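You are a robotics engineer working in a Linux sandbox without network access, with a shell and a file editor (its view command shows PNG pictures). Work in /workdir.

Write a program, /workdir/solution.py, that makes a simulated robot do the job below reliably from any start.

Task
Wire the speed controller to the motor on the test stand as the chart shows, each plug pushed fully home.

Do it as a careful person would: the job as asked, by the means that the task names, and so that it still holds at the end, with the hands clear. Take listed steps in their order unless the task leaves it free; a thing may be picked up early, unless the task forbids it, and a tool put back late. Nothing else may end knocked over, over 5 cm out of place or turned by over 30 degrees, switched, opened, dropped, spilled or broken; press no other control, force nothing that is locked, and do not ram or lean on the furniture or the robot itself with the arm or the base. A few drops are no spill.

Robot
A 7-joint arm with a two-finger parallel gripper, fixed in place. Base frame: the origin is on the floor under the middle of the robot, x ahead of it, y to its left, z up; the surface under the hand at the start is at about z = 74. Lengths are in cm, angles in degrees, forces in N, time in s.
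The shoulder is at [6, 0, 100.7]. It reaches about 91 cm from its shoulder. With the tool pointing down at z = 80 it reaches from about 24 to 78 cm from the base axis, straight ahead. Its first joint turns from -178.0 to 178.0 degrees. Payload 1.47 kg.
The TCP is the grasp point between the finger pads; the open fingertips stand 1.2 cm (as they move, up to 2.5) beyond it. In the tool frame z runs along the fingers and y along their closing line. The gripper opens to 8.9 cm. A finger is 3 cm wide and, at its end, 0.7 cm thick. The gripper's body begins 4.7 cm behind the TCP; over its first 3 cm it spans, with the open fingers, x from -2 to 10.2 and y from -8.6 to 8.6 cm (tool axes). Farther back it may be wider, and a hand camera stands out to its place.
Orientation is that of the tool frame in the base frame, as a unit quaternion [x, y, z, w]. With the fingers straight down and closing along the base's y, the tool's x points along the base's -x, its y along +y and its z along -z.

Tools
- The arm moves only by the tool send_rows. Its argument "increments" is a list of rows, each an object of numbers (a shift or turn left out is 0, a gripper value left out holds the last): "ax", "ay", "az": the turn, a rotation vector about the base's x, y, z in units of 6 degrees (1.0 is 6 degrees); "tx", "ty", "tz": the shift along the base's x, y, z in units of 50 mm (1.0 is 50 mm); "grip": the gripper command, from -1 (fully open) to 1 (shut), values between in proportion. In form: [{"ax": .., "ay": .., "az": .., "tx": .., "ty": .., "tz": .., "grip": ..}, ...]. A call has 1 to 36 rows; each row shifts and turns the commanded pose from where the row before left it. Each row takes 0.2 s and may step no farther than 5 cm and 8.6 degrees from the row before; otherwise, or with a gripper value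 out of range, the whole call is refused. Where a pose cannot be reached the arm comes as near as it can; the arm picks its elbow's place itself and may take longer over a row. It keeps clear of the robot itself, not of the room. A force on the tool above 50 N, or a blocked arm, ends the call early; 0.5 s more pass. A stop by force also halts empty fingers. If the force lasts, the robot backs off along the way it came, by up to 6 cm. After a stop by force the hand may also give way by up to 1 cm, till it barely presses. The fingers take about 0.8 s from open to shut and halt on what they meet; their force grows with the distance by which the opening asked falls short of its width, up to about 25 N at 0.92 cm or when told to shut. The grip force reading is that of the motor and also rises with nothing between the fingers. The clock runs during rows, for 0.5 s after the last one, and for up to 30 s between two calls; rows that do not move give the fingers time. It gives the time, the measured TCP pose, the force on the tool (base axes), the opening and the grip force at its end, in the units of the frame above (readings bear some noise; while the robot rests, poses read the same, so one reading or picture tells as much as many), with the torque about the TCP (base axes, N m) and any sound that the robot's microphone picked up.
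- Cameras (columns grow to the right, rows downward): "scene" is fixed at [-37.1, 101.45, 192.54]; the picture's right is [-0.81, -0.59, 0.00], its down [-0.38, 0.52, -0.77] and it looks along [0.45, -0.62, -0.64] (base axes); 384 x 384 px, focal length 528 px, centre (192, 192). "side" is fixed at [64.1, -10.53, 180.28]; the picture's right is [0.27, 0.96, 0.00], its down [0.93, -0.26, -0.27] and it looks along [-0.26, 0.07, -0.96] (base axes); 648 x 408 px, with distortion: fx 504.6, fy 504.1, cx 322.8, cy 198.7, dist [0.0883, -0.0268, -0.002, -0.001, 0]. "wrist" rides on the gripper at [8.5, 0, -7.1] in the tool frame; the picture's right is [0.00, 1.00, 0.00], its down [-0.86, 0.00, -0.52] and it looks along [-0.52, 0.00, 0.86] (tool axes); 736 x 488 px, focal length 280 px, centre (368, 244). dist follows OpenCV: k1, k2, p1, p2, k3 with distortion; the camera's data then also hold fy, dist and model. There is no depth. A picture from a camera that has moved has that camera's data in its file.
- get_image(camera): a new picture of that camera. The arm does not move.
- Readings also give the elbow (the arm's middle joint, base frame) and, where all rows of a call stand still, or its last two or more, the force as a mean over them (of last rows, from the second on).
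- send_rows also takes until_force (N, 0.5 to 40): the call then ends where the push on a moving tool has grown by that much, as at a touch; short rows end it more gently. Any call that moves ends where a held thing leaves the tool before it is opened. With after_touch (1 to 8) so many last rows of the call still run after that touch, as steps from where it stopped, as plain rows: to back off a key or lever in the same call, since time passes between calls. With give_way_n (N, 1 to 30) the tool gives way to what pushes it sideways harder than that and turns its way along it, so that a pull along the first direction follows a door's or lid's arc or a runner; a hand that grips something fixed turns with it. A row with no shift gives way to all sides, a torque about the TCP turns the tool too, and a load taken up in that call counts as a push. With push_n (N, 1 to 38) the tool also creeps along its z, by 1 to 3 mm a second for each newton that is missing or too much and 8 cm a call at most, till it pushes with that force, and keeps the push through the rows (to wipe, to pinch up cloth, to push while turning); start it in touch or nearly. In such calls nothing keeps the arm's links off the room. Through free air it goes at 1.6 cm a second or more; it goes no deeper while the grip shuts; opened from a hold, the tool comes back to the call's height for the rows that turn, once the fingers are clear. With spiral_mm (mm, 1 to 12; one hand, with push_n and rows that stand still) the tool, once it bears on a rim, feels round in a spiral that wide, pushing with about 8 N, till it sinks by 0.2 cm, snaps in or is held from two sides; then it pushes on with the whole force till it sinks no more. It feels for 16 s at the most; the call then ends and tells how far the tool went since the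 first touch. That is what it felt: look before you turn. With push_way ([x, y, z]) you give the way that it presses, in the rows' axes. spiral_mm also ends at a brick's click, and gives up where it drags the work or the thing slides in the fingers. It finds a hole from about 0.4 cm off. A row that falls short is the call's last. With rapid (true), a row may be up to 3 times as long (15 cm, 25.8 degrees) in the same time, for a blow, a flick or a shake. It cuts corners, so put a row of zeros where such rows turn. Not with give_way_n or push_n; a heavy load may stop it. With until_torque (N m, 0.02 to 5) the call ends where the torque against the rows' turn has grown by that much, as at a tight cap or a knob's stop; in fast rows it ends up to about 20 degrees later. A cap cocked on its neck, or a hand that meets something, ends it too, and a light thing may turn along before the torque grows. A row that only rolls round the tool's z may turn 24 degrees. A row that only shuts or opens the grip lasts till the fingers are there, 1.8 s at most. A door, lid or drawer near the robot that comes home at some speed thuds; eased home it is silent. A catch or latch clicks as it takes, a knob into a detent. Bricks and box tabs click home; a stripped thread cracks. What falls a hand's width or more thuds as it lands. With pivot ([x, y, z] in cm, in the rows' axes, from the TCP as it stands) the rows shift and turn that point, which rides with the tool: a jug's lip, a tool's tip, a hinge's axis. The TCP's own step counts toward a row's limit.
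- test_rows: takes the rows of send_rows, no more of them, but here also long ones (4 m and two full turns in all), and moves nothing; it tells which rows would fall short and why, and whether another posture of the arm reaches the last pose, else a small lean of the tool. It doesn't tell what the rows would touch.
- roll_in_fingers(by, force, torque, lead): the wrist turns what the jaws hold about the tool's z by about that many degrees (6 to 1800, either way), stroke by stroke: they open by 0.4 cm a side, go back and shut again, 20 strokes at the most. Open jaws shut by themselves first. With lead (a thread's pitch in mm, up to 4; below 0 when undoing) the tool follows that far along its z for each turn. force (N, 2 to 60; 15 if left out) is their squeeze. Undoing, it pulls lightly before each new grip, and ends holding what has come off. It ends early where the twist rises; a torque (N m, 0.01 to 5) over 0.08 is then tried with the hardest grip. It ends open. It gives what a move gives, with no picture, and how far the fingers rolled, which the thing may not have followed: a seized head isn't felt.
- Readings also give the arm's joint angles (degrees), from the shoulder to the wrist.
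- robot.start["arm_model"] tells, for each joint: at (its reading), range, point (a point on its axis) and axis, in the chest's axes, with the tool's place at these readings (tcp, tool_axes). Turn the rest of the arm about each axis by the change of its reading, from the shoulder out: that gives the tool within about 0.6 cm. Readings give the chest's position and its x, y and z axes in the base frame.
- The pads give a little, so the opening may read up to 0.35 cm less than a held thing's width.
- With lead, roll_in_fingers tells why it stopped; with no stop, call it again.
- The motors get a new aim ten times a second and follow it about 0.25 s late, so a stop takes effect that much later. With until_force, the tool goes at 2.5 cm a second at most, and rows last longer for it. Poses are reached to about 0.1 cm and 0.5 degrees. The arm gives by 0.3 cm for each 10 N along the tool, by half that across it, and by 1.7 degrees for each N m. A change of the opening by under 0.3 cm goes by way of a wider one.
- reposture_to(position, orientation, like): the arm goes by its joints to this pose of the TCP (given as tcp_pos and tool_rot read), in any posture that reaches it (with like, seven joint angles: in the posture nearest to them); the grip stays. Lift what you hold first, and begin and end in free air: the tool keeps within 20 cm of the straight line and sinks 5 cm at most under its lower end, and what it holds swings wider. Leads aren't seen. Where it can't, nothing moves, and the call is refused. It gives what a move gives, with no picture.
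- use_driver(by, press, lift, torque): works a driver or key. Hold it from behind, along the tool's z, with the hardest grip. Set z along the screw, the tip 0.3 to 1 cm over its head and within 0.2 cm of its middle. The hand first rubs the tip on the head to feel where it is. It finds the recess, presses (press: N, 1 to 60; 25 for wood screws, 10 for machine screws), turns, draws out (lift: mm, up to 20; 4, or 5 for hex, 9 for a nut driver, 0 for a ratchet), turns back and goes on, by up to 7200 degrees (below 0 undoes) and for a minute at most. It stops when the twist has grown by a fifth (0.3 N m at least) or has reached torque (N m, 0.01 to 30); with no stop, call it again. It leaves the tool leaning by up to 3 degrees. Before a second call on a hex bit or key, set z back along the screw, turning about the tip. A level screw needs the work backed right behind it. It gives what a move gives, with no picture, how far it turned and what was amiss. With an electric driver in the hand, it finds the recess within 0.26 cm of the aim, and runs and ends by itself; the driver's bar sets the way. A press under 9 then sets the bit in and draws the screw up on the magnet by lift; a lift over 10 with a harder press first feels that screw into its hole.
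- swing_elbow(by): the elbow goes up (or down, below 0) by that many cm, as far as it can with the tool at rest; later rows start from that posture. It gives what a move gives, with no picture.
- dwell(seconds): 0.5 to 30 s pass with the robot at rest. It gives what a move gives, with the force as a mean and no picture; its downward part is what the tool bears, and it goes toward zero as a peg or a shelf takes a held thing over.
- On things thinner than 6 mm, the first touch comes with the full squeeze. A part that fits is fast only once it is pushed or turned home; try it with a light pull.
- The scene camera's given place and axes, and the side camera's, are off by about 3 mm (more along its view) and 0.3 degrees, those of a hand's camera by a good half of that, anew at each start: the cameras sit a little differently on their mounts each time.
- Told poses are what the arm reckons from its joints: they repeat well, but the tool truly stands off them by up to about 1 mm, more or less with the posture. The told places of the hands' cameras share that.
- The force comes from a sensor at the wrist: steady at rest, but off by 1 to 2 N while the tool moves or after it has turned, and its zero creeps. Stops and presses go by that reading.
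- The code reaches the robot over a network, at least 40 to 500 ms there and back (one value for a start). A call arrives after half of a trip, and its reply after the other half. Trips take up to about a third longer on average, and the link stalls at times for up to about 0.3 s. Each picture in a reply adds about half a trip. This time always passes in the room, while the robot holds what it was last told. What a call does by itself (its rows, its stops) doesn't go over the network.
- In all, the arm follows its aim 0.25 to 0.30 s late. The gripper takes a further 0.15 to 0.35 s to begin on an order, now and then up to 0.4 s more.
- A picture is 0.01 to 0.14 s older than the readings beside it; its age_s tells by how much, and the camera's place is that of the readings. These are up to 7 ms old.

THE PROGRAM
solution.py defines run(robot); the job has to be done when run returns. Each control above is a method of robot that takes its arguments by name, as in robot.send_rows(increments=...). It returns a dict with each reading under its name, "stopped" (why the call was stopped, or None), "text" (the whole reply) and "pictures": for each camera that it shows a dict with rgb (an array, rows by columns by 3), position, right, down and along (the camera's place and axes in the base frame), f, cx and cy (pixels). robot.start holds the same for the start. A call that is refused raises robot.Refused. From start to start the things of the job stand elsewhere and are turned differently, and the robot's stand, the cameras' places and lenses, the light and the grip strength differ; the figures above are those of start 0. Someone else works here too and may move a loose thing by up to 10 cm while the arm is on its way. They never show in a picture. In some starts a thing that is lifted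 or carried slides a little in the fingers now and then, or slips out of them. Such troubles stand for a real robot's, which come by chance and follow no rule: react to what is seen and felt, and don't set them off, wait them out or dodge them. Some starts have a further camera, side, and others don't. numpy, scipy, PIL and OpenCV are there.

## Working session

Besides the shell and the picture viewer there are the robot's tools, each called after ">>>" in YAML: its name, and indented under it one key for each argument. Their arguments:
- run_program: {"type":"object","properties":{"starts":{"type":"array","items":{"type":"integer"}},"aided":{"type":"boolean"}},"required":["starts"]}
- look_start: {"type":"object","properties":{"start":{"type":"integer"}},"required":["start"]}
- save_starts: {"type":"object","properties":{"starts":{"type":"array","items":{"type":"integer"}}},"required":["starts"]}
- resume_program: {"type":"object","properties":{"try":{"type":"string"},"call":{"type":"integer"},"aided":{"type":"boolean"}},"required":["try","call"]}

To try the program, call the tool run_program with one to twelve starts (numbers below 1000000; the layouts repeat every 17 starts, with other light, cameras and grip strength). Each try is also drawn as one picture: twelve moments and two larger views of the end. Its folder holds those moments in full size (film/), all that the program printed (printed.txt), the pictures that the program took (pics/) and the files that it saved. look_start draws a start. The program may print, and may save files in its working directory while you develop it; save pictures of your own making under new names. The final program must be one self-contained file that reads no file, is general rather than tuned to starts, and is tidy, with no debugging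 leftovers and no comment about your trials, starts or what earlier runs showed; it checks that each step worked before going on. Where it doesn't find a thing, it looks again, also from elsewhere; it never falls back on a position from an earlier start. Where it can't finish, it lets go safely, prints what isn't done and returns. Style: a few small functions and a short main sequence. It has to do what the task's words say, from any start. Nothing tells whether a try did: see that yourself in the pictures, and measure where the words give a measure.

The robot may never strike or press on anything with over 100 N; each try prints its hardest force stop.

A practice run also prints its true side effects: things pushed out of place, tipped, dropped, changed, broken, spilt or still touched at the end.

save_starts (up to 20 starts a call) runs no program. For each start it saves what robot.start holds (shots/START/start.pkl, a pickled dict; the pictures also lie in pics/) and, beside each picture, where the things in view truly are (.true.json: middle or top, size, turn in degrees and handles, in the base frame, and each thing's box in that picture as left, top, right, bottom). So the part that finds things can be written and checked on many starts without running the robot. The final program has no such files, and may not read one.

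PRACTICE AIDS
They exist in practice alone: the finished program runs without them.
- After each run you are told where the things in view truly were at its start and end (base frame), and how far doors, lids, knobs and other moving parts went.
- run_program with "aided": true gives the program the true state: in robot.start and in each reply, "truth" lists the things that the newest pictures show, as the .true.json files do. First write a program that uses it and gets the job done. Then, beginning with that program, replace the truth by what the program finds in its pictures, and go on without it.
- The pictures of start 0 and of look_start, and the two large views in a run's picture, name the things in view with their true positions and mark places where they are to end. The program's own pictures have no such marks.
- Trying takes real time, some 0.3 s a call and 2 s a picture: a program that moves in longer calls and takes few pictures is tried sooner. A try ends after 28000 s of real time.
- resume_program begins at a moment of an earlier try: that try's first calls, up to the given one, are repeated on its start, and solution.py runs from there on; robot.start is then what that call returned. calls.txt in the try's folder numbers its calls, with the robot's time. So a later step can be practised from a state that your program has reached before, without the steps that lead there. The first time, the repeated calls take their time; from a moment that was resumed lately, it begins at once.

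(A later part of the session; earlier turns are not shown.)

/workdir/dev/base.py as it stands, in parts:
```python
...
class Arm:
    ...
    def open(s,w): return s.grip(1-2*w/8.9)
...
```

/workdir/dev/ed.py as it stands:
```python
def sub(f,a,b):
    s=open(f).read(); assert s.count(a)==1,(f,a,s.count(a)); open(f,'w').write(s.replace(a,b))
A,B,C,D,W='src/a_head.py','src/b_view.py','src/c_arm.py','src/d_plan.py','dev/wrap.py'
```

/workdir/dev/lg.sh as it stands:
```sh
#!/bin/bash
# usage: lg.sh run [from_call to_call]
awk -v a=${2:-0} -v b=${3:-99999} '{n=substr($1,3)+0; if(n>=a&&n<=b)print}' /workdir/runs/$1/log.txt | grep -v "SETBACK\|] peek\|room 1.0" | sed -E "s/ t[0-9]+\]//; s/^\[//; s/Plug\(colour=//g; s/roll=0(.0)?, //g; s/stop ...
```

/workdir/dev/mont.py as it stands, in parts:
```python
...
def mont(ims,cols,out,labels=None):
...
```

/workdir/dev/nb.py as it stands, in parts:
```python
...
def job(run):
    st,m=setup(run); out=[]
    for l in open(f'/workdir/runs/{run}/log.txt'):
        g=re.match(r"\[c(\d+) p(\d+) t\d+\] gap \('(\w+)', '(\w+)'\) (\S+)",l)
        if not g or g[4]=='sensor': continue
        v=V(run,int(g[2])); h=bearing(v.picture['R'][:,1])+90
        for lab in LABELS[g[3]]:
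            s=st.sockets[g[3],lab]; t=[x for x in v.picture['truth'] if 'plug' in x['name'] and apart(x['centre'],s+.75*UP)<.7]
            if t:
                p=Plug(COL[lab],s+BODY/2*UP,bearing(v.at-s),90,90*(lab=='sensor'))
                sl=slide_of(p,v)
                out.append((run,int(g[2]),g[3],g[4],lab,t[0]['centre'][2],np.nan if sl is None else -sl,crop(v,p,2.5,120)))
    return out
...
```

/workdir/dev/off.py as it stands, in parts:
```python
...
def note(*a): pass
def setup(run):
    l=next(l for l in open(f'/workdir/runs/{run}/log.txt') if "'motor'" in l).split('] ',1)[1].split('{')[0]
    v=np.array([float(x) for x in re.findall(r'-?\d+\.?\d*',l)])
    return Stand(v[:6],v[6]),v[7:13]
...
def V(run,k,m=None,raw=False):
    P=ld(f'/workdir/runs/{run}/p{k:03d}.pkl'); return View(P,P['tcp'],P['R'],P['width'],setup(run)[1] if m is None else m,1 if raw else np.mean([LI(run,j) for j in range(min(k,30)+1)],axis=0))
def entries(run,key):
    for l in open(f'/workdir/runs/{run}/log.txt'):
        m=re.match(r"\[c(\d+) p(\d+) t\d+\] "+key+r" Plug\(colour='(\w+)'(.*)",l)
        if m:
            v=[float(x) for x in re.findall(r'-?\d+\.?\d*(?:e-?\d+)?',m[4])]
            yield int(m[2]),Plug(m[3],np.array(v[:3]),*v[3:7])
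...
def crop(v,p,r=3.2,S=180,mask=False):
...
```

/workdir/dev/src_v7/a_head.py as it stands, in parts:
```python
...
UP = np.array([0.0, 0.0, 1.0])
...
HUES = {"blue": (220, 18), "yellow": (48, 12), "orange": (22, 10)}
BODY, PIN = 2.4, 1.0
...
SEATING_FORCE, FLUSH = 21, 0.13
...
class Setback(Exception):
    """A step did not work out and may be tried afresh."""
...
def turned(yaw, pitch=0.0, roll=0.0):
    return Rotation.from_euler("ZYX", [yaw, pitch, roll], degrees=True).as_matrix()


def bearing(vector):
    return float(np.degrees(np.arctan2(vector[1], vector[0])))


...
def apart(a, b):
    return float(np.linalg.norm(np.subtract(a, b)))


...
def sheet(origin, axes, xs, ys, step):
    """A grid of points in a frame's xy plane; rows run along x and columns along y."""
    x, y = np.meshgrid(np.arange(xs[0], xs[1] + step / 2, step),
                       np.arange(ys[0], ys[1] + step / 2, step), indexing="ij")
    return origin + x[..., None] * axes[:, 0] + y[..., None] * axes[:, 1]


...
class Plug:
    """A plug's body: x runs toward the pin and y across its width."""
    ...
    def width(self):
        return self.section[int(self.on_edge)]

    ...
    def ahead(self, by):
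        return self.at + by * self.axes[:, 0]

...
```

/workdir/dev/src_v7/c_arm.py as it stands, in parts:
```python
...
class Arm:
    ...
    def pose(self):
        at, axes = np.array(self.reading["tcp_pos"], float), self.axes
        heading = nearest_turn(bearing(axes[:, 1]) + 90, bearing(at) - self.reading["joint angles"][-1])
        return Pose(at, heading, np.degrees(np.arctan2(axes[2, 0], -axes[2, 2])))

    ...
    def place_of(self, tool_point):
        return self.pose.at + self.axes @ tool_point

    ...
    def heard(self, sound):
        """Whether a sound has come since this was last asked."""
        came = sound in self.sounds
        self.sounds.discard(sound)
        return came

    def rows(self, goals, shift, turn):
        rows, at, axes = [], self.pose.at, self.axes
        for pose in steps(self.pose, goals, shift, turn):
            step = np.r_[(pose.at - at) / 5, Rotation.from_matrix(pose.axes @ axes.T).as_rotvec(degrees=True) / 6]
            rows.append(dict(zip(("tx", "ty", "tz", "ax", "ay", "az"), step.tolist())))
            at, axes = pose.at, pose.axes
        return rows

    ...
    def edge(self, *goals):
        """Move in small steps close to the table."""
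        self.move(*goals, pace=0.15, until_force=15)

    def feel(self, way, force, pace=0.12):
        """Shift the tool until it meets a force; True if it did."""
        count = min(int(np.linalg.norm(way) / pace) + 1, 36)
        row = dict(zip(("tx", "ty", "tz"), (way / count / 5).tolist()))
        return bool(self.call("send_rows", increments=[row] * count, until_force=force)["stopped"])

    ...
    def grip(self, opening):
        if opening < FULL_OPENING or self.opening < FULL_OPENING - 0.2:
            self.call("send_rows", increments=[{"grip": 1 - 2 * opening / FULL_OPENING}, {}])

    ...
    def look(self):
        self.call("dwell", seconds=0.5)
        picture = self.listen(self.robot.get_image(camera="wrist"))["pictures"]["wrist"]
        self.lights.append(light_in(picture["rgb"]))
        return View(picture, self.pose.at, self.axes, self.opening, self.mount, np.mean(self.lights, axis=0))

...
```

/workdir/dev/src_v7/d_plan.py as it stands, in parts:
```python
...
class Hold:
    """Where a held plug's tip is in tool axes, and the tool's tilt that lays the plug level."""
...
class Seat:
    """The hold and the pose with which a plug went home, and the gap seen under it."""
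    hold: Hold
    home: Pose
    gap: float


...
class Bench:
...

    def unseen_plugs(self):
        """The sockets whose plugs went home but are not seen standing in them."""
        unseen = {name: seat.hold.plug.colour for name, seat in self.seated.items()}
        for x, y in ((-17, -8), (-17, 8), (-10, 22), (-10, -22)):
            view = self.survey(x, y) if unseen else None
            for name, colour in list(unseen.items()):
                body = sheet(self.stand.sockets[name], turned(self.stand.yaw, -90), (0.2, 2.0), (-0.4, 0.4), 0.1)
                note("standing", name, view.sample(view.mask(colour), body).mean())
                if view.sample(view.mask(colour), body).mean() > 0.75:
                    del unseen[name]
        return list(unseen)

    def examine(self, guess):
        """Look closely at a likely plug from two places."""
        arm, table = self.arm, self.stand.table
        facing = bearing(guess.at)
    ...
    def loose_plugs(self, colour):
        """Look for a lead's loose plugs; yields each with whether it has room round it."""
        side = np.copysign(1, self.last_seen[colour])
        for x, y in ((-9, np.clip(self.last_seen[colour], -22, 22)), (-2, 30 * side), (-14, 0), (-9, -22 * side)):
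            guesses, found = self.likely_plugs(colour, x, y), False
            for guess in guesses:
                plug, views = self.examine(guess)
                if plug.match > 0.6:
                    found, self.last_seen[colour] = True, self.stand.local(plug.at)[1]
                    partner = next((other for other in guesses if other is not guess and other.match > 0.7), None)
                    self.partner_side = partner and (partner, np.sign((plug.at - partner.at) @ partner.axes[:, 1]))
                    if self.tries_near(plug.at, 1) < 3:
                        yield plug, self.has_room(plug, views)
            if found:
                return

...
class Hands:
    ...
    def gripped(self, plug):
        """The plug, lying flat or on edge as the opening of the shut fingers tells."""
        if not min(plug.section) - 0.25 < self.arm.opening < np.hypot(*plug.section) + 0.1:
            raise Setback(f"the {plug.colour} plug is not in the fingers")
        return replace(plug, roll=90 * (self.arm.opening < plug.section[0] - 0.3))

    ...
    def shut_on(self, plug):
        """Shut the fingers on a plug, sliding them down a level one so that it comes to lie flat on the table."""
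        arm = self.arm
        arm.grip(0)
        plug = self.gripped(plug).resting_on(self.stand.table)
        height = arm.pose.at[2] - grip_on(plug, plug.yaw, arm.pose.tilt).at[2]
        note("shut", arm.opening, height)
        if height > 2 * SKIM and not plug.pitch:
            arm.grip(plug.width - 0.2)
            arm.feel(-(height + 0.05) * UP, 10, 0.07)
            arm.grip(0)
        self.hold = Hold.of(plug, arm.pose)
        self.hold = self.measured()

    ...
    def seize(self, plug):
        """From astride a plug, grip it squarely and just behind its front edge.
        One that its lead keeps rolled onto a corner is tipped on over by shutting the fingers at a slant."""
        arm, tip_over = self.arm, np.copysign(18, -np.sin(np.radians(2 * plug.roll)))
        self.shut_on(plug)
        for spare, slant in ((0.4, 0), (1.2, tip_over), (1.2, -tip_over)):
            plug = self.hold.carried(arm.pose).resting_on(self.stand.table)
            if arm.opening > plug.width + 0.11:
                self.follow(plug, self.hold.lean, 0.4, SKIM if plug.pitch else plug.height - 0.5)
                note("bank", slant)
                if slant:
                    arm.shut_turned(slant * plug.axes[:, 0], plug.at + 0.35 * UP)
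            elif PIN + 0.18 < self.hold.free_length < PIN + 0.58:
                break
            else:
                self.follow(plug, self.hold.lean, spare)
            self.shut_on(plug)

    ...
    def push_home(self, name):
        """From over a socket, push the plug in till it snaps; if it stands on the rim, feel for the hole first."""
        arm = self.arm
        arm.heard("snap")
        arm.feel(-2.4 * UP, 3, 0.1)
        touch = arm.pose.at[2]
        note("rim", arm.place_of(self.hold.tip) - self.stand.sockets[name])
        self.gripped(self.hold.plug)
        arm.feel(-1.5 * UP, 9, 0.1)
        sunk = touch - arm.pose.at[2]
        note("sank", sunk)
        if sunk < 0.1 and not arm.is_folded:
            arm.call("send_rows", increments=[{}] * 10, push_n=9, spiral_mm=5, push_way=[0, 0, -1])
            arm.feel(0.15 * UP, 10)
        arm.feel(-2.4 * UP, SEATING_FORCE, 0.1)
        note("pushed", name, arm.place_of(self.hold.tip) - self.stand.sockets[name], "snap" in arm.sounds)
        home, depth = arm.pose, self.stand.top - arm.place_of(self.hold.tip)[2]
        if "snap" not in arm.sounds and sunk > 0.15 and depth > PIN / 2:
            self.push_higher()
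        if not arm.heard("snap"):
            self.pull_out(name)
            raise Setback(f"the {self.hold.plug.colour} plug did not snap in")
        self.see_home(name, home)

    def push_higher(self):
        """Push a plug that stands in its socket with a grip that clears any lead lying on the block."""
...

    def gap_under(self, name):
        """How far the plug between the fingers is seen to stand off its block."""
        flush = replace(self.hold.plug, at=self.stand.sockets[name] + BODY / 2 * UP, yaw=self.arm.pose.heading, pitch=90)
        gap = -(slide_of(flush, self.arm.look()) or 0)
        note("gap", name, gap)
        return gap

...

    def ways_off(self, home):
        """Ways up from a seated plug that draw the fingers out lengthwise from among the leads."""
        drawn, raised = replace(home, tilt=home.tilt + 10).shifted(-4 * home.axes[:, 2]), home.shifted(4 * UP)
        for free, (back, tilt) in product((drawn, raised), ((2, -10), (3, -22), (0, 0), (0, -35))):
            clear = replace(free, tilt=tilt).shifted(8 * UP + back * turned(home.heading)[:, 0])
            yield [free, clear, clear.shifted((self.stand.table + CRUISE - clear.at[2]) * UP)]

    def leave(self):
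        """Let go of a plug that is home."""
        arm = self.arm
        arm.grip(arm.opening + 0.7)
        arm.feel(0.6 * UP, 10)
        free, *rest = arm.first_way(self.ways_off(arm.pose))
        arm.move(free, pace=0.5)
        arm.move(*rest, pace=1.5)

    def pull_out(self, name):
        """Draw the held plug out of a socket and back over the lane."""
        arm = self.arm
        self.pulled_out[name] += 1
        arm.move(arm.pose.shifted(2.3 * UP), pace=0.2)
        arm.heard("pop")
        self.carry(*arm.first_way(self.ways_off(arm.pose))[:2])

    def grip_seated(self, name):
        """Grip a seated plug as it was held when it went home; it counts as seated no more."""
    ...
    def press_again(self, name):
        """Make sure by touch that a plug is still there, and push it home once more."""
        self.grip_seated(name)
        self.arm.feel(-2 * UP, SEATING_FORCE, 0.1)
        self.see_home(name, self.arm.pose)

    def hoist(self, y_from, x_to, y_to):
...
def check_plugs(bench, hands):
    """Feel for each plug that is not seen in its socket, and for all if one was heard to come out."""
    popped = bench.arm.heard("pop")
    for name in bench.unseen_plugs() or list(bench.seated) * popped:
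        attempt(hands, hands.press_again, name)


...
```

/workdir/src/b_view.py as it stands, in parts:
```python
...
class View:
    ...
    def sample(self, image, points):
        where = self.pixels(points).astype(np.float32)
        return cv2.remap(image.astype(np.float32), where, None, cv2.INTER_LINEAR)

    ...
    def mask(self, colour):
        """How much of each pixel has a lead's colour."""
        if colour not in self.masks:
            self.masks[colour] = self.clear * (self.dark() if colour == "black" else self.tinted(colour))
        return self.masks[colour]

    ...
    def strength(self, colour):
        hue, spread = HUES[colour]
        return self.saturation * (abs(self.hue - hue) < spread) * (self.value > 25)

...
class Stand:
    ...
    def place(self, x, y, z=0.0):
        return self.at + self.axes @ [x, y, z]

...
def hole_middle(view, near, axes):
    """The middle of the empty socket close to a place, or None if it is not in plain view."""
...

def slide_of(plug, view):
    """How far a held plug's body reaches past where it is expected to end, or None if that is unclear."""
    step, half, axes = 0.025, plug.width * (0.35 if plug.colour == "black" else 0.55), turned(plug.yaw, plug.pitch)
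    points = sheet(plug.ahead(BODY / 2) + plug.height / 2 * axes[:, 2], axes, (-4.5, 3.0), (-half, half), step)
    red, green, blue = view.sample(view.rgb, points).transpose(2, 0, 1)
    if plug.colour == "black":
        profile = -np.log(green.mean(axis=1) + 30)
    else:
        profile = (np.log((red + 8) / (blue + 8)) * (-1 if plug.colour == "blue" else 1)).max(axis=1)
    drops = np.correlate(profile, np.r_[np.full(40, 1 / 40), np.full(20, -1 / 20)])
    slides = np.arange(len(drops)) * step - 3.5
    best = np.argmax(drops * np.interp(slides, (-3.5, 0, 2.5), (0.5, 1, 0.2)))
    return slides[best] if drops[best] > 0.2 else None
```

View /workdir/v/m.png

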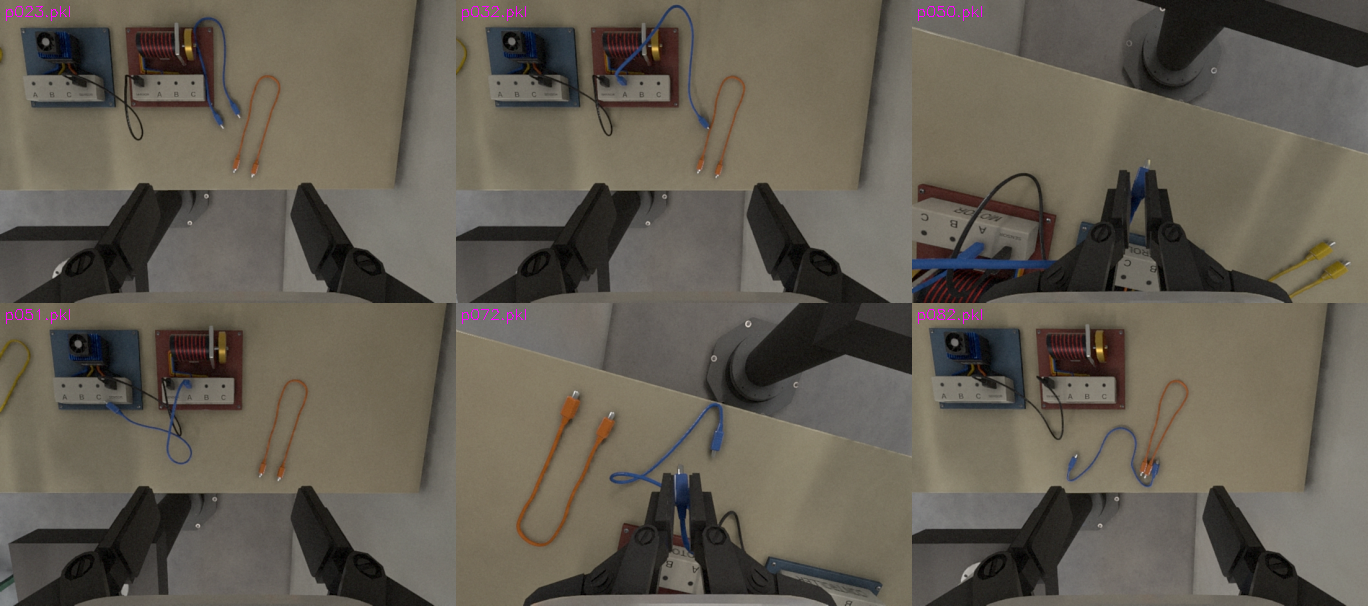

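```bash
cd /workdir && cat > dev/pf.py <<'E'
import os,re,numpy as np
num=lambda s:[float(x) for x in re.findall(r'-?\d+\.?\d*(?:e-?\d+)?',s)]
R=[]
for run in sorted(os.listdir('runs')):
    if run[:3] not in('023','024','030','034') and run[:3]<'035': continue
    if not os.path.exists(f'runs/{run}/log.txt'): continue
    Q={int(l.split()[0][1:]):num(l.split(' q[')[1].split(']')[0]) for l in open(f'runs/{run}/moves.txt') if ' q[' in l}
    L=open(f'runs/{run}/log.txt').readlines()
    for i,l in enumerate(L):
        if '] in hand' in l: ih=l.split('in hand')[1].strip()
        if '] rim' in l: rim=num(l.split('rim')[1])
        if '] sank' in l: sank=num(l.split('sank')[1])[0]
        if '] pushed' in l:
            c,p=map(int,re.match(r'\[c(\d+) p(\d+)',l).groups())
            ok='True' in l or ('higher' in L[i+1] and 'True' in L[i+1])
            R.append((run,c,p,re.sub("[(),']",'',l.split('pushed')[1].split('[')[0]),ok,ih,rim,sank,num(l.split('[')[2]),[int(x) for x in Q[c]]))
print(len(R),sum(not r[4] for r in R),'contorted',[(r[4]) for r in R if abs(r[9][2])>35].count(True),[(r[4]) for r in R if abs(r[9][2])>35].count(False),'spiral ok',sum(r[4] and r[7]<.1 for r in R))
for r in R:
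    if not r[4]: print(*r[:4],*r[5:])
E
python3 dev/pf.py | sed 's/,//g'
```

```text
445 41 contorted 160 19 spiral ok 47
023_start36 740 113  motor B  1.32 0.07 1.08 [0.08 0.01 -0.15] 0.23 [0.05 -0.01 -0.7] [56 -48 -100 155 -140 27 -90]
023_start36 792 119  motor B  1.48 0.0 1.12 [-0.01 -0.02 -0.37] 0.03 [-0.56 0.38 -0.78] [-6 8 -22 168 -16 -32 -174]
023_start36 965 144  motor B  1.22 0.0 1.12 [-0.08 0.03 -0.51] 0.04 [-0.32 0.14 -0.61] [21 18 -53 167 -31 -43 -162]
023_start36 1141 170  controller sensor  1.32 0.07 1.72 [0.13 0.07 1.08] 0.21 [0.86 0.36 0.46] [26 12 -5 132 -40 55 -40]
023_start36 1253 185  motor sensor  1.00 0.05 1.92 [0.11 -0.05 0.08] 0.04 [0.07 -0.03 -0.67] [-102 81 84 119 -49 75 95]
023_start36 1506 221  motor B  1.56 0.07 1.12 [0.07 0.0 -0.14] 0.32 [0.12 -0.02 -0.68] [49 -94 -97 159 -124 67 -131]
023_start39 373 58  motor B  1.27 0.0 1.08 [-0.01 0.02 -0.22] 0.35 [0.38 -0.17 -0.91] [16 28 -30 143 -12 -33 -157]
023_start41 217 34  controller A  1.24 0.02 1.07 [-0.08 -0.04 -0.15] 0.24 [-0.03 -0.03 -0.61] [111 -23 -108 161 26 -25 133]
023_start41 291 43  controller A  1.00 0.0 1.12 [0.07 0.01 -0.22] 0.03 [-0.25 -0.07 -0.55] [36 7 -28 144 126 8 49]
023_start41 365 52  controller A  1.22 0.07 1.07 [0.03 -0.03 -0.26] 0.08 [-0.28 -0.04 -0.66] [19 7 -12 142 147 5 28]
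023_start42 111 19  controller sensor  1.52 0.05 1.81 [0.0 0.06 -0.24] 0.07 [-0.24 0.9 -1.5] [20 18 9 126 -39 61 -34]
023_start42 476 66  motor B  1.35 0.05 1.11 [0.06 0.0 0.78] 0.0 [0.03 0.02 0.77] [-76 -2 59 170 -6 -24 -175]
023_start44 374 58  motor B  1.36 0.02 1.08 [0.01 0.01 -0.06] 0.34 [0.42 -0.12 -0.74] [-16 22 -18 141 -42 -24 -151]
023_start47 220 36  controller A  1.30 0.05 1.09 [-0.04 -0.1 -0.57] -0.01 [-0.35 -0.24 -0.73] [32 10 -9 136 161 4 18]
023_start47 267 41  controller A  1.45 0.02 1.09 [-0.02 -0.09 -0.23] 0.21 [0.02 -0.07 -0.65] [11 11 14 135 141 1 33]
024_start52 921 142  controller sensor  1.37 0.02 1.72 [0.06 -0.05 0.93] 0.21 [0.32 0.13 0.53] [44 6 -20 141 -37 55 -38]
024_start52 1312 214  controller sensor  1.52 0.07 1.68 [0.17 0.04 1.22] 0.18 [0.78 0.33 0.74] [43 5 -19 141 -38 55 -38]
024_start52 1625 259  controller sensor  1.29 0.0 1.72 [0.1 0.04 1.19] 0.29 [0.91 0.38 0.49] [22 5 2 141 -41 55 -36]
024_start53 166 28  motor A  1.32 0.0 1.12 [0.04 0.03 -0.17] 0.32 [0.35 -0.01 -0.72] [-53 1 39 150 127 10 40]
024_start56 137 23  controller sensor  1.38 0.0 1.92 [0.03 -0.02 -0.13] 0.04 [0.6 -0.85 -0.4] [49 45 -35 93 -11 62 -63]
024_start56 246 37  controller sensor  1.14 0.0 1.96 [0.06 -0.01 -0.15] 0.0 [-0.41 -0.15 -0.85] [42 45 -21 90 -27 70 -51]
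024_start57 164 28  controller sensor  1.42 -0.02 0.99 [-0.04 -0.01 0.91] 0.2 [-0.04 -0.06 0.7] [-62 -5 55 172 -11 -24 -169]
024_start62 220 37  motor A  1.35 0.05 1.08 [0.05 -0.03 -0.23] 0.23 [0.21 -0.09 -0.72] [-43 13 18 137 97 11 59]
024_start75 161 26  motor A  1.49 0.0 1.07 [-0.04 -0.05 0.24] 0.07 [0.27 -0.6 -1.31] [-20 14 -8 136 102 18 56]
030_start103 209 33  motor A  1.36 0.05 1.13 [0.03 0.03 -0.11] 0.05 [5.31 -4.75 2.93] [-133 -23 98 167 -38 -44 -149]
030_start103 315 38  motor A  1.49 0.02 1.13 [0.08 -0.04 -0.21] 0.25 [0.1 -0.03 -0.47] [-61 -2 32 177 -18 -30 -174]
030_start120 1001 163  motor C  1.31 0.0 1.12 [0.01 0.03 0.52] 0.0 [0.01 0.02 0.51] [-70 -3 42 173 0 -26 -176]
034_start209 579 93  motor sensor  1.22 0.02 1.67 [0.1 -0.01 1.1] 0.82 [0.58 0.08 0.08] [-46 42 34 97 14 58 64]
034_start209 898 137  motor sensor  1.36 0.0 0.99 [0.01 0.04 0.59] 0.21 [0.15 -0.04 -0.64] [-52 35 60 133 66 -25 97]
034_start212 388 59  motor B  1.35 0.02 1.09 [0.01 0.01 0.67] 0.0 [0.01 0.01 0.67] [-73 -2 58 170 -4 -24 -176]
034_start222 203 32  motor A  1.49 0.02 1.13 [-0.0 -0.01 -0.09] 0.14 [0.17 -0.05 -0.26] [-50 -2 22 177 -16 -31 -176]
034_start227 300 46  controller C  1.50 0.07 1.1 [-0.0 -0.01 -0.2] 0.29 [0.27 0.11 -0.78] [90 -26 -91 170 25 -28 129]
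034_start245 333 50  controller A  1.57 0.02 1.13 [0.02 -0.01 -0.09] -0.01 [-0.39 -0.17 -1.75] [16 6 -9 144 129 7 45]
034_start245 467 72  motor A  1.31 0.02 1.13 [0.05 0.09 -0.15] 0.06 [0.34 0.02 -0.82] [38 29 -69 140 109 42 62]
034_start248 481 76  controller sensor  1.29 -0.02 1.72 [-0.0 0.03 0.73] 0.54 [0.27 0.09 0.03] [11 25 1 114 -42 57 -48]
034_start248 623 93  controller sensor  1.38 0.05 1.68 [0.02 0.06 0.88] 0.92 [0.43 0.07 0.04] [13 25 -1 114 -42 57 -48]
034_start256 79 15  motor sensor  1.52 0.15 1.68 [0.04 0.03 -0.09] 0.0 [0.43 -0.44 -0.73] [-41 5 46 146 -53 51 -41]
034_start256 229 41  controller sensor  1.25 0.0 1.72 [0.04 0.02 -0.06] 0.06 [0.06 0.41 -1.24] [-28 25 58 134 -57 77 -19]
034_start256 743 112  controller B  1.37 0.07 1.12 [0.11 0.01 -0.18] 0.22 [0.39 -0.01 -1.04] [50 -12 -42 162 -132 15 -44]
034_start256 991 146  controller B  1.43 0.15 1.08 [0.07 -0.01 -0.26] 0.27 [0.45 0.0 -1.45] [56 -12 -48 162 -132 16 -45]
034_start256 1039 151  controller B  1.39 -0.02 1.12 [0.11 0.02 -0.2] 0.29 [0.41 0.09 -0.84] [-40 -16 66 160 147 11 49]
```

```bash
cd /workdir && W=120 dev/lg.sh 034_start245 567 596 | cut -c1-260; W=120 dev/lg.sh 034_start245 977 1100 | grep -v "shut\|in hand" | cut -c1-200; cat dev/fake.py
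```

```text
c567 p86 ===== orange 2
c573 p87 guesses []
c576 p88 guesses []
c579 p89 guesses []
c582 p90 guesses [[-3.25 -27.03] -28 0.54]
c589 p92 examined orange  -14.98 -24.81 0.21 [-3.95 -26.66 0.99]
c594 p93 guesses []; raised the orange lead was not found lying where it can be taken
c595 p93 ===== orange 2

c977 p183 ===== blue 2
c983 p184 guesses [[-17.02 -25.86] 347 0.82 [-15.54 -7.83] 334 0.76]
c990 p186 examined blue  337.44 2.65 0.56 [-15.45 -7.83 0.6 ]
c996 p188 examined blue  345.88 1.39 0.66 [-17.06 -25.79 0.66]; room 0.51
c997 p188 reach -14.11 0
c1003 p188 raised the fingers came down on something
c1005 p188 ===== blue 2
c1011 p189 guesses [[-17.04 -25.85] 347 0.82 [-15.57 -7.83] 334 0.74]
c1019 p191 examined blue  337.39 2.85 0.57 [-15.45 -7.83 0.61]
c1025 p193 examined blue  345.83 1.36 0.64 [-17.07 -25.76 0.65]
c1030 p194 guesses [[-17.01 -25.87] 347 0.82 [-15.52 -7.85] 334 0.75]; tease [-17.25 -10.47 0.55] 135
c1031 p194 reach -44.99 0
c1041 p194 ===== blue 2
c1047 p195 guesses [[-17.82 -26.16] 349 0.83 [-19.08 -10.3 ] 349 0.66]
c1054 p197 examined blue  350.11 5.06 0.57 [-19.01 -10.36 0.65]
c1060 p199 examined blue  347.45 1.70 0.64 [-17.8 -26.11 0.7 ]
c1065 p200 guesses [[-17.79 -26.13] 349 0.83 [-19.06 -10.28] 349 0.63]; tease [-18.68 -14.36 0.55] 150
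c1066 p200 reach -29.99 0
c1076 p200 ===== blue 2
c1082 p201 guesses [[-18.91 -26.74] 343 0.82]
c1089 p203 examined blue  342.27 2.08 0.67 [-18.99 -26.65 0.6 ]
c1090 p203 reach -17.72 0
c1097 p203 crosses True
c1098 p203 regrip [-16. -36. 0.55] -89.91 7
exec(open('dev/off.py').read())
import collections
LOG=[]
def note(*a): LOG.append(' '.join(str(x) for x in a)[:70])
class Fake:
    class Refused(Exception): pass
    def __init__(s,P): s.p=np.array([38.,9,110]); s.R=turned(0,0,180); s.w=8.88; s.P=P; s.h=0.; s.start=s.rd()
    def rd(s,stopped=None,text=''):
        s.h=nearest_turn(bearing(s.R[:,1])+90,s.h)
        return dict(tcp_pos=s.p.tolist(),tool_rot=Rotation.from_matrix(s.R).as_quat(),width=s.w,stopped=stopped,text=text,gripper_force=20*(s.w==1.1),ft_force=[0,0,0],**{'joint angles':[0]*6+[bearing(s.p)-s.h]})
    def send_rows(s,increments,until_force=None,**k):
        assert 1<=len(increments)<=36
        for r in increments:
            t=5*np.array([r.get(a,0) for a in('tx','ty','tz')]); w=6*np.array([r.get(a,0) for a in('ax','ay','az')]); assert np.linalg.norm(t)<=5 and np.linalg.norm(w)<=8.6
            if until_force in(3,10) and s.p[2]+t[2]-1.5*abs(s.R[2,0])+2.5*s.R[2,2]<74: return s.rd('force')
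            if until_force and until_force>18: return s.rd('force','heard: snap')
            s.p=s.p+t; s.R=Rotation.from_rotvec(w,degrees=True).as_matrix()@s.R; s.rd()
            if 'grip' in r: assert -1<=r['grip']<=1; s.w=max(1.1,(1-r['grip'])/2*8.9)
        return s.rd()
    def dwell(s,seconds): return s.rd()
    def test_rows(s,increments): assert len(increments)<=36; return dict(text='every row is in reach')
    def reposture_to(s,position,orientation,like): s.p=np.array(position); s.R=Rotation.from_quat(orientation).as_matrix(); s.h=bearing(s.p)-like[-1]; return s.rd()
    def get_image(s,camera): return dict(text='',pictures={camera:s.P})
def make(run,k):
    arm=Arm(Fake(V(run,k).picture)); b=Bench.__new__(Bench); b.arm=arm; b.stand,arm.mount=setup(run)
    b.chart=Chart.__new__(Chart); b.chart.at=b.stand.place(28,0,10); b.chart.axes=np.eye(3)
    b.chart.wiring={c:{u:l for u in LABELS} for c,l in zip(('black','blue','yellow','orange'),('sensor','A','B','C'))}
    b.seated,b.tried,b.partner_side={},[],None; b.last_seen=dict(black=20,blue=-20,yellow=30,orange=-30); b.survey(-9,0)
    return b,Hands(b)
if __name__=='__main__':
    slide_of=lambda p,v:0.21
    for run,k,c in (('008_start3',20,'blue'),('008_start5',7,'blue'),('008_start11',7,'blue'),('008_start12',7,'blue'),('008_start13',8,'black'),('008_start9',8,'black'),('008_start5',8,'black')):
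        print(run,c,make(run,k)[0].crosses_another(c),end='; ')
    for run,k,c in (('008_start5',12,'black'),('008_start4',48,'blue')):
        b,h=make(run,k); t=time.time(); h.tease(c); print(LOG[-3:],time.time()-t)
    b,h=make('008_start4',30); LOG.clear(); h.connect('blue'); h.connect('blue'); print(b.seated.keys())
    check_plugs(b,h); h.unplug(('motor','A')); h.let_go(); print([l.split()[0] for l in LOG])
```

```bash
cd /workdir && cat > /tmp/a.py <<'E'
exec(open('/workdir/dev/off.py').read())
run='034_start245'; ims=[]
for k,p in entries(run,'examined'):
    if k in (69,75,79,81):
        for j in (k-1,k):
            v=V(run,j); ims+=[crop(v,p,S=170),crop(v,p,S=170,mask=True)]
            pts=sheet(p.at+.55*UP,p.axes,(-1,1),(-.3,.3),.1); print(j,v.sample(v.rgb,pts).mean((0,1)),v.sample(v.saturation,pts).mean(),v.sample(v.hue,pts).mean())
mont(ims,8,'/workdir/v/a.png')
E
python3 /tmp/a.py
```

```text
68 [ 51.92  71.18 129.02] 0.59653294 225.11671
69 [ 40.35  63.51 123.62] 0.6720065 223.37267
74 [ 44.57  64.92 122.22] 0.63470894 224.38861
75 [ 46.17  65.33 118.22] 0.6088858 224.27667
78 [ 52.05  70.29 127.45] 0.5909302 225.55515
79 [ 59.86  78.21 138.04] 0.5656595 225.96016
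80 [ 46.4   64.6  121.42] 0.61636126 225.519
81 [ 47.22  63.69 115.4 ] 0.59334207 225.79648
```

View /workdir/v/a.png

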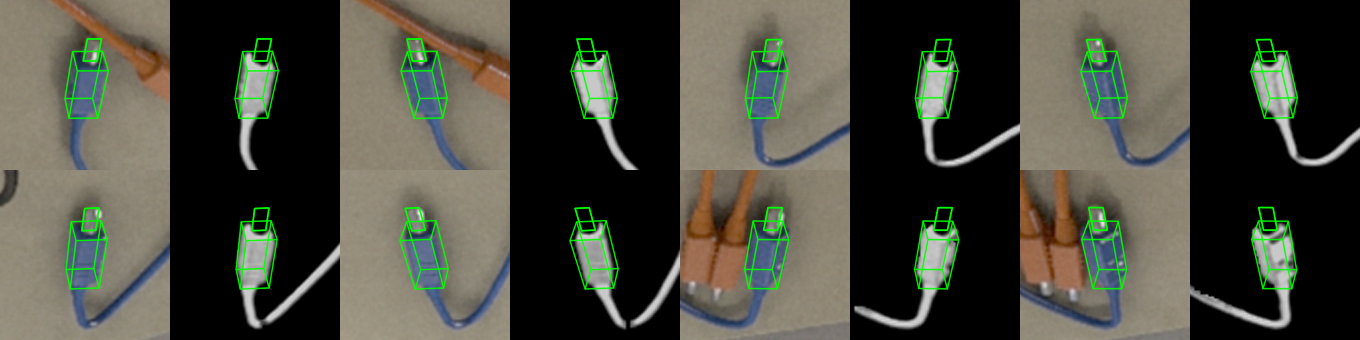

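```bash
cd /workdir && cat > dev/ms.py <<'E'
exec(open('/workdir/dev/off.py').read())
import os
from multiprocessing import Pool
def job(run):
    out=[]; S=[]
    st,m=setup(run)
    for k,p in entries(run,'examined'):
        P=pickle.load(open(f'/workdir/runs/{run}/p{k:03d}.pkl','rb'))
        T=[x for x in P['truth'] or [] if 'plug' in x['name'] and apart(x['centre'],p.ahead(.5))<.6 and x['centre'][2]<77.5]
        out.append((p.colour=='black',bool(T),p.match,run,k))
        if p.colour=='blue' and T and len(S)<4:
            v=V(run,k); pts=sheet(p.at+.55*UP,p.axes,(-1,1),(-.3,.3),.1); S.append((v.sample(v.saturation,pts).mean(),v.sample(v.hue,pts).mean()))
    pl=[]
    for k in (1,2,3,7,8):
        v=V(run,k); pts=sheet(st.place(0,0,.8),st.axes,(-4,10),(18.5,19.5),.1); 
        ok=v.sample(v.clear,pts)>.9
        if ok.mean()>.5: pl.append((np.percentile(v.sample(v.saturation,pts)[ok],90),np.median(v.sample(v.hue,pts)[ok])))
    return out,(run,np.min(S,0),np.max(pl,0))
if __name__=='__main__':
    RR=Pool(2).map(job,[r for r in sorted(os.listdir('/workdir/runs')) if r[:3] in('023','024','030','034') and r!='030_start80'])
    R=sum((r[0] for r in RR),[])
    for b in (0,1):
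        for t in (1,0): print(b,t,np.histogram([r[2] for r in R if r[:2]==(b,t)],[0,.3,.4,.45,.5,.55,.6,.65,.7,1])[0])
    print(sorted(set((r[3],r[0]) for r in R if not r[1] and r[2]>.5)))
    X=np.array([np.r_[r[1][1],r[1][2]] for r in RR]); print(np.percentile(X,[0,10,50,90,100],axis=0)); print(np.corrcoef(X[:,0],X[:,2])[0,1])
E
python3 dev/ms.py
```

```text
0 1 [  0   1   4  21  21  47   8  19 348]
0 0 [48 15 34 38  8 12  1  0  0]
1 1 [  4   3   0   4   8  15  11   7 132]
1 0 [23 11  3  6  5  7  2  3  0]
[('023_start36', True), ('023_start41', False), ('024_start52', True), ('024_start56', True), ('030_start120', True), ('034_start209', True), ('034_start256', False), ('034_start256', True), ('034_start80', True)]
[[  0.6  220.45   0.41 162.65]
 [  0.63 220.9    0.44 210.86]
 [  0.73 221.29   0.45 212.46]
 [  0.76 221.91   0.49 213.39]
 [  0.78 222.09   0.61 214.91]]
0.024202569425654234
```

```bash
cd /workdir && cat > dev/gp.py <<'E'
exec(open('/workdir/dev/off.py').read())
import os
from multiprocessing import Pool
COL=dict(A='blue',B='yellow',C='orange',sensor='black')
num=lambda s:[float(x) for x in re.findall(r'-?\d+\.?\d*(?:e-?\d+)?',s)]
def job(run):
    st,m=setup(run); out=[]
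    Z={int(l.split()[0][1:]):num(l.split(' F[')[0].split('[')[-1])[2] for l in open(f'runs/{run}/moves.txt') if ' q[' in l}
    for l in open(f'/workdir/runs/{run}/log.txt'):
        c=int(l.split()[0][2:]) if l.startswith('[c') else 0
        if '] pushed' in l: depth=-num(l.split('[')[2])[2]; cp=c
        if '] higher' in l and 'depth' in dir(): depth+=Z[c-1]-Z[c]
        g=re.match(r"\[c(\d+) p(\d+) t\d+\] gap \('(\w+)', '(\w+)'\) (\S+)",l)
        if not g: continue
        v=V(run,int(g[2])); h=bearing(v.picture['R'][:,1])+90; s=st.sockets[g[3],g[4]]
        t=[x for x in v.picture['truth'] or [] if 'plug' in x['name'] and apart(x['centre'],s+.75*UP)<.7]
        p=Plug(COL[g[4]],s+BODY/2*UP,h,90,90*(v.picture['width']<1.4 and g[4]=='sensor'))
        sl=slide_of(p,v); q=replace(p,at=p.ahead(sl or 0))
        out.append((run,int(g[2]),g[4],t[0]['centre'][2] if t else 0,float(g[5]),np.nan if sl is None else round(-sl,2),round(float(hidden_share(q,v)),2),round(1-depth,2) if c-cp<25 else np.nan,crop(v,p,2.5,136)))
    return out
if __name__=='__main__':
    R=sum(Pool(2).map(job,[r for r in sorted(os.listdir('/workdir/runs')) if r[:3] in sys.argv[1:] and r not in('030_start80','024_start52')]),[])
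    print(len(R),'felt',np.nanpercentile([r[7] for r in R if r[3]<77.95],[0,1,10,50,90,99,100]),'change',np.nanpercentile([r[5]-r[4] for r in R],[1,10,50,90,99]))
    S=[r for r in R if r[3]>77.95 or not r[5]<.2 or abs(r[5]-r[4])>.12 or r[7]>.25]
    for r in S: print(*r[:8])
    print('hidden',sum(r[6]>.5 for r in R))
    mont([r[8] for r in S],10,'/workdir/v/a.png',[f'{r[3]} {r[5]:.2f} {r[6]:.1f}' for r in S])
E
cp -r src dev/src_v7b; python3 - <<'E'
exec(open('dev/ed.py').read())
sub(B,'''def slide_of(plug, view):
    """How far a held plug's body reaches past where it is expected to end, or None if that is unclear."""
    step, half, axes = 0.025, plug.width * (0.35 if plug.colour == "black" else 0.55), turned(plug.yaw, plug.pitch)
    points = sheet(plug.ahead(BODY / 2) + plug.height / 2 * axes[:, 2], axes, (-4.5, 3.0), (-half, half), step)
    red, green, blue = view.sample(view.rgb, points).transpose(2, 0, 1)
    if plug.colour == "black":
        profile = -np.log(green.mean(axis=1) + 30)
    else:
        profile = (np.log((red + 8) / (blue + 8)) * (-1 if plug.colour == "blue" else 1)).max(axis=1)
''','''def past_edge(plug, xs, share, step):
    """Points level with a plug's top, counted from its front edge, over a share of its width."""
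    axes, half = turned(plug.yaw, plug.pitch), share * plug.width / 2
    return sheet(plug.ahead(BODY / 2) + plug.height / 2 * axes[:, 2], axes, xs, (-half, half), step)


def hidden_share(plug, view):
    """How much of a plug's front edge has another lead right beside it, which may hide the true edge."""
    others = sum(view.strength(colour) > 0.45 for colour in HUES if colour != plug.colour)
    others = others + (view.mask("black") > 0.8) * (plug.colour != "black")
    return (view.sample(others, past_edge(plug, (0.1, 0.3), 0.8, 0.05)).mean(axis=0) > 0.5).mean()


def slide_of(plug, view):
    """How far a held plug's body reaches past where it is expected to end, or None if that is unclear."""
    step = 0.025
    points = past_edge(plug, (-4.5, 3.0), 0.7 if plug.colour == "black" else 1.1, step)
    red, green, blue = view.sample(view.rgb, points).transpose(2, 0, 1)
    warmth, yellowish = np.log((red + 8) / (blue + 8)), green - blue > 0.58 * (red - blue)
    if plug.colour == "black":
        profile = -np.log(green.mean(axis=1) + 30)
    elif plug.colour == "blue":
        profile = -warmth.min(axis=1)
    else:
        profile = np.where(yellowish == (plug.colour == "yellow"), warmth, np.minimum(warmth, 0.25)).max(axis=1)
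''')
E
python3 dev/gp.py 024 030 034
```

```text
373 felt [-0.51 -0.35 -0.21 -0.01  0.09  0.17  0.28] change [-0.03 -0.01  0.    0.03  0.97]
024_start53 64 B 77.7 -0.27 0.7 1.0 -0.19
024_start53 70 sensor 77.8 0.0 nan 1.0 nan
024_start56 68 C 77.7 0.07 0.1 0.0 0.28
024_start56 81 B 77.8 -0.5 0.1 1.0 -0.02
024_start57 75 C 78.0 0.27 0.27 0.0 0.03
024_start58 58 B 77.7 -0.02 -0.18 0.11 -0.12
024_start62 74 B 77.7 -0.7 0.05 1.0 0.0
024_start64 67 B 77.8 -0.82 0.05 0.32 0.09
024_start64 68 B 77.7 -0.42 0.17 1.0 0.06
024_start66 70 sensor 77.8 0.0 nan 0.0 nan
024_start67 60 B 77.7 -0.9 0.07 0.89 0.03
024_start67 61 B 77.7 -0.42 0.22 0.95 0.01
024_start70 63 C 78.0 0.29 0.3 0.0 -0.11
024_start70 82 B 77.7 -0.32 0.35 1.0 0.11
024_start70 83 B 77.7 0.07 0.85 1.0 0.08
030_start103 99 B 77.7 -1.0 0.02 0.95 -0.03
030_start120 98 sensor 77.8 0.0 nan 0.0 0.06
030_start120 120 A 77.7 0.0 nan 0.0 -0.15
030_start68 67 B 77.7 -0.57 0.12 1.0 -0.24
030_start71 45 C 78.0 0.44 0.45 0.0 0.5
030_start71 46 C 78.1 0.44 0.47 0.0 0.5
030_start71 66 B 77.7 0.17 0.17 0.0 0.27
030_start71 67 B 77.7 0.19 0.2 0.58 0.25
030_start78 58 B 77.7 -0.72 0.12 1.0 0.04
030_start79 62 B 77.8 -0.75 0.2 0.42 0.17
030_start79 63 B 77.8 -0.25 0.35 1.0 0.15
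034_start204 66 sensor 77.8 0.0 nan 0.0 nan
034_start207 59 B 77.7 -0.87 0.1 0.26 0.1
034_start207 60 B 77.7 -0.4 0.22 1.0 0.04
034_start209 68 sensor 77.8 0.75 0.75 0.71 nan
034_start209 69 sensor 77.8 1.15 1.15 0.54 nan
034_start212 65 B 77.8 -1.04 0.07 0.26 0.11
034_start212 66 B 77.8 -0.54 0.1 1.0 0.07
034_start222 83 B 78.1 0.09 0.35 0.21 0.33
034_start248 64 B 77.7 -1.57 0.02 0.11 -0.08
034_start248 65 B 77.7 -0.72 0.25 1.0 -0.1
034_start248 70 sensor 77.8 0.37 0.4 1.0 nan
034_start248 71 sensor 77.8 0.59 0.6 1.0 nan
034_start248 101 sensor 77.9 0.29 0.3 0.0 0.07
034_start248 137 sensor 77.7 0.0 nan 0.89 -0.17
034_start248 178 C 77.8 -0.72 0.1 1.0 0.14
034_start248 179 C 77.8 -0.3 0.4 0.95 0.07
034_start256 119 B 78.2 0.5 0.5 0.21 0.28
034_start256 120 B 78.2 0.57 0.57 0.21 0.19
034_start256 126 B 77.8 0.82 0.85 0.11 -0.18
034_start256 127 B 77.8 0.89 0.9 1.0 -0.24
034_start256 139 B 77.8 0.77 0.77 0.89 -0.17
034_start256 140 B 77.8 1.02 1.02 1.0 -0.21
034_start256 157 B 77.8 0.57 0.6 0.74 -0.11
034_start256 158 B 77.8 0.72 0.72 1.0 -0.18
034_start256 194 sensor 77.8 0.0 nan 0.0 nan
034_start256 195 sensor 77.8 0.0 nan 1.0 nan
034_start256 298 B 77.8 0.32 0.32 1.0 -0.08
034_start256 299 B 77.7 0.79 0.82 1.0 -0.17
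034_start256 313 B 77.9 0.34 0.35 1.0 -0.07
034_start256 314 B 77.8 0.62 0.62 1.0 -0.23
034_start256 328 B 77.9 0.29 0.32 1.0 -0.01
034_start256 329 B 77.8 0.44 0.45 1.0 -0.19
hidden 70
```

View /workdir/v/a.png

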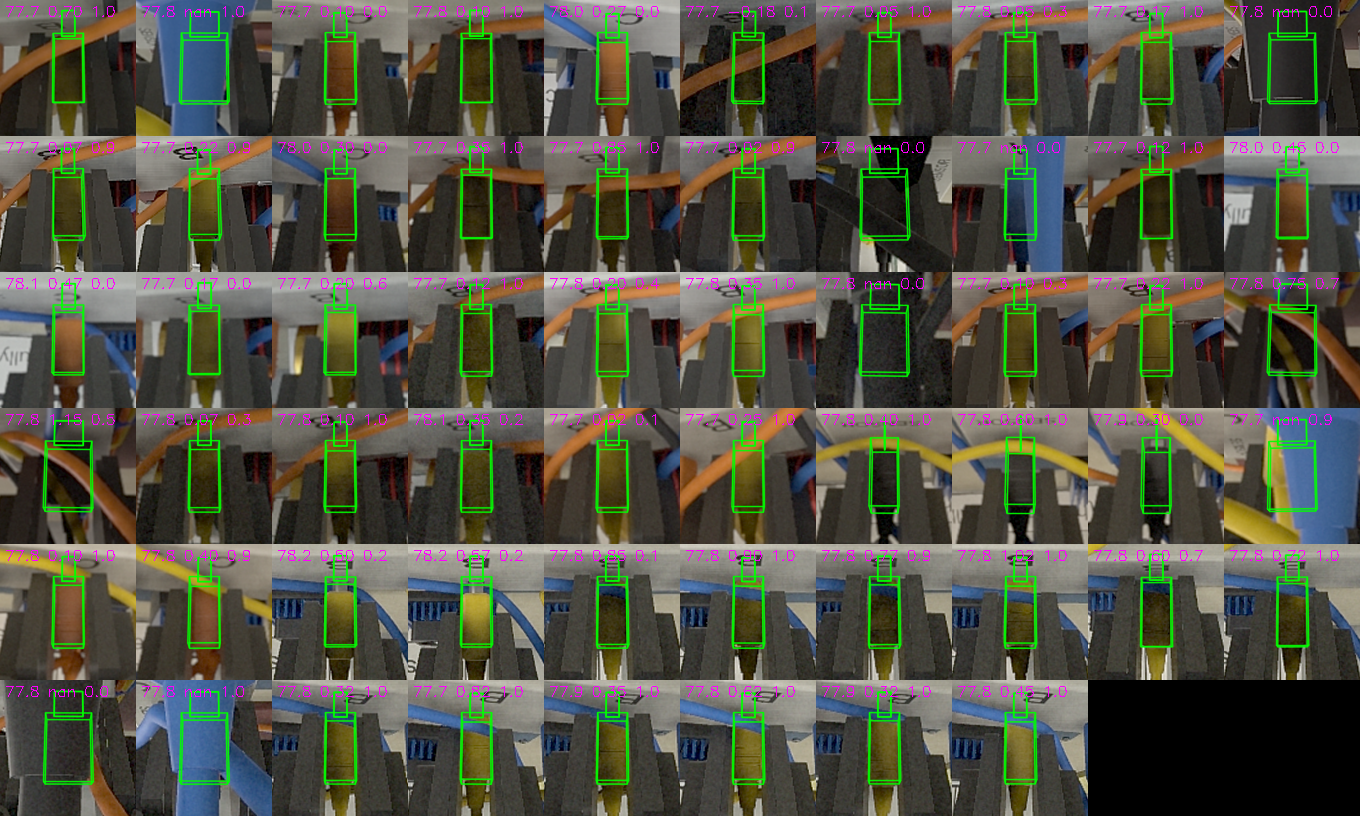

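```bash
cd /workdir && python3 - <<'E'
exec(open('dev/ed.py').read())
# rows level a banked hand
sub(C,'''            rows.append(dict(zip(("tx", "ty", "tz", "ax", "ay", "az"), step.tolist())))
''','''            parts = int(6 * np.linalg.norm(step[3:]) / (turn + 0.1)) + 1
            rows += [dict(zip(("tx", "ty", "tz", "ax", "ay", "az"), (step / parts).tolist()))] * parts
''')
sub(D,'''                if slant:
''','''                if slant and plug.colour == "black":
''')
# gap
sub(D,'''        home, depth = arm.pose, self.stand.top - arm.place_of(self.hold.tip)[2]
        if "snap" not in arm.sounds and sunk > 0.15 and depth > PIN / 2:
            self.push_higher()
        if not arm.heard("snap"):
            self.pull_out(name)
            raise Setback(f"the {self.hold.plug.colour} plug did not snap in")
        self.see_home(name, home)
''','''        seat = Seat(self.hold, arm.pose, self.felt_gap())
        if "snap" not in arm.sounds and sunk > 0.15 and seat.gap < PIN / 2:
            self.push_higher()
        if not arm.heard("snap"):
            self.pull_out(name)
            raise Setback(f"the {self.hold.plug.colour} plug did not snap in")
        self.see_home(name, seat)
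''')
sub(D,'''        arm = self.arm
        arm.grip(arm.opening + 0.35)
        arm.feel(-0.9 * arm.axes[:, 0], 10)
        arm.grip(0)
        self.gripped(self.hold.plug)
''','''        arm, tip = self.arm, self.arm.place_of(self.hold.tip)
        arm.grip(arm.opening + 0.35)
        arm.feel(-0.9 * arm.axes[:, 0], 10)
        arm.grip(0)
        self.hold = Hold(self.gripped(self.hold.plug), (tip - arm.pose.at) @ arm.axes, self.hold.lean)
''')
s=open(D).read(); i=s.index('    def gap_under'); j=s.index('    def ways_off')
s=s[:i]+'''    def felt_gap(self):
        return self.arm.place_of(self.hold.tip)[2] + PIN - self.stand.top

    def gap_under(self, name):
        """How far the plug between the fingers stands off its block, by eye as far as it shows, and by feel."""
        flush = replace(self.hold.plug, at=self.stand.sockets[name] + BODY / 2 * UP, yaw=self.arm.pose.heading, pitch=90)
        view, felt = self.arm.look(), self.felt_gap()
        slide = slide_of(flush, view)
        note("gap", name, -(slide or 0), felt, hidden_share(replace(flush, at=flush.ahead(slide or 0)), view))
        if slide is None or slide > FLUSH:
            return felt
        if hidden_share(replace(flush, at=flush.ahead(slide)), view) > 0.5:
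            return min(-slide, felt)
        return max(-slide, felt - FLUSH)

    def see_home(self, name, seat):
        """Leave a plug once it sits flush, in doubt after a push with a higher grip; else pull it out."""
        gap = self.gap_under(name)
        if gap > FLUSH:
            self.push_higher()
            gap = self.gap_under(name)
        if gap > 2 * FLUSH and self.pulled_out[name] < 5:
            self.pull_out(name)
            raise Setback(f"something keeps the {self.hold.plug.colour} plug from going home")
        self.leave(name, replace(seat, gap=gap))

'''+s[j:]
open(D,'w').write(s)
sub(D,'''    def leave(self):
        """Let go of a plug that is home."""
        arm = self.arm
''','''    def leave(self, name, seat):
        """Let go of a plug that is home."""
        arm = self.arm
        self.bench.seated[name], self.bench.tried, self.hold = seat, [], None
''')
sub(D,'''        self.grip_seated(name)
        self.arm.feel(-2 * UP, SEATING_FORCE, 0.1)
        self.see_home(name, self.arm.pose)
''','''        seat = self.bench.seated[name]
        self.grip_seated(name)
        self.arm.feel(-2 * UP, SEATING_FORCE, 0.1)
        self.leave(name, seat)
''')
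sub(D,'''and the gap seen under it."""''','''and the gap left under it."""''')
sub(D,'''    def unseen_plugs(self):
        """The sockets whose plugs went home but are not seen standing in them."""
        unseen = {name: seat.hold.plug.colour for name, seat in self.seated.items()}
''','''    def missing_plugs(self):
        """Of the sockets whose plugs went home, those seen empty and those whose plugs are not seen."""
        empty, unseen = set(), {name: seat.hold.plug.colour for name, seat in self.seated.items()}
''')
sub(D,'''                    del unseen[name]
        return list(unseen)
''','''                    del unseen[name]
                elif hole_middle(view, self.stand.sockets[name], self.stand.axes) is not None:
                    empty.add(name)
        note("missing", empty, list(unseen))
        return [name for name in unseen if name in empty], list(unseen)
''')
sub(D,'''    """Feel for each plug that is not seen in its socket, and for all if one was heard to come out."""
    popped = bench.arm.heard("pop")
    for name in bench.unseen_plugs() or list(bench.seated) * popped:
''','''    """Feel for each plug whose socket looks empty or, if one was heard to come out, that may be the one."""
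    popped = bench.arm.heard("pop")
    empty, unseen = bench.missing_plugs()
    for name in (unseen or list(bench.seated)) if popped else empty:
''')
sub(D,'''                if plug.match > 0.6:''','''                if plug.match > 0.53:''')
E
cat > dev/st.py <<'E'
exec(open('/workdir/dev/off.py').read())
import os
from multiprocessing import Pool
def job(run):
    st,m=setup(run); out=[]
    ks=sorted(set(int(re.match(r"\[c\d+ p(\d+)",l)[1]) for l in open(f'/workdir/runs/{run}/log.txt') if '] standing' in l))
    ks2=sorted(set(int(re.match(r"\[c\d+ p(\d+)",l)[1]) for l in open(f'/workdir/runs/{run}/log.txt') if '] guesses' in l))[:8:2]
    for k in ks[:8]+ks2:
        v=V(run,k)
        for n,s in st.sockets.items():
            t=[x for x in v.picture['truth'] or [] if 'plug' in x['name'] and apart(x['centre'],s+.75*UP)<.7]
            h=hole_middle(v,s,st.axes)
            out.append((k in ks,bool(t),h is not None,run,k,n,None if h is None else apart(h,s)))
    return out
if __name__=='__main__':
    R=sum(Pool(2).map(job,[r for r in sorted(os.listdir('/workdir/runs')) if r[:3] in sys.argv[1:] and r not in('030_start80','024_start52')]),[])
    print(Counter(r[:3] for r in R)); print([r[3:] for r in R if r[1] and r[2]])
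E
python3 dev/st.py 030 034
```

```text
Counter({(True, True, False): 421, (False, False, True): 407, (False, True, False): 234, (False, False, False): 95, (True, False, False): 17, (True, False, True): 10})
[]
```

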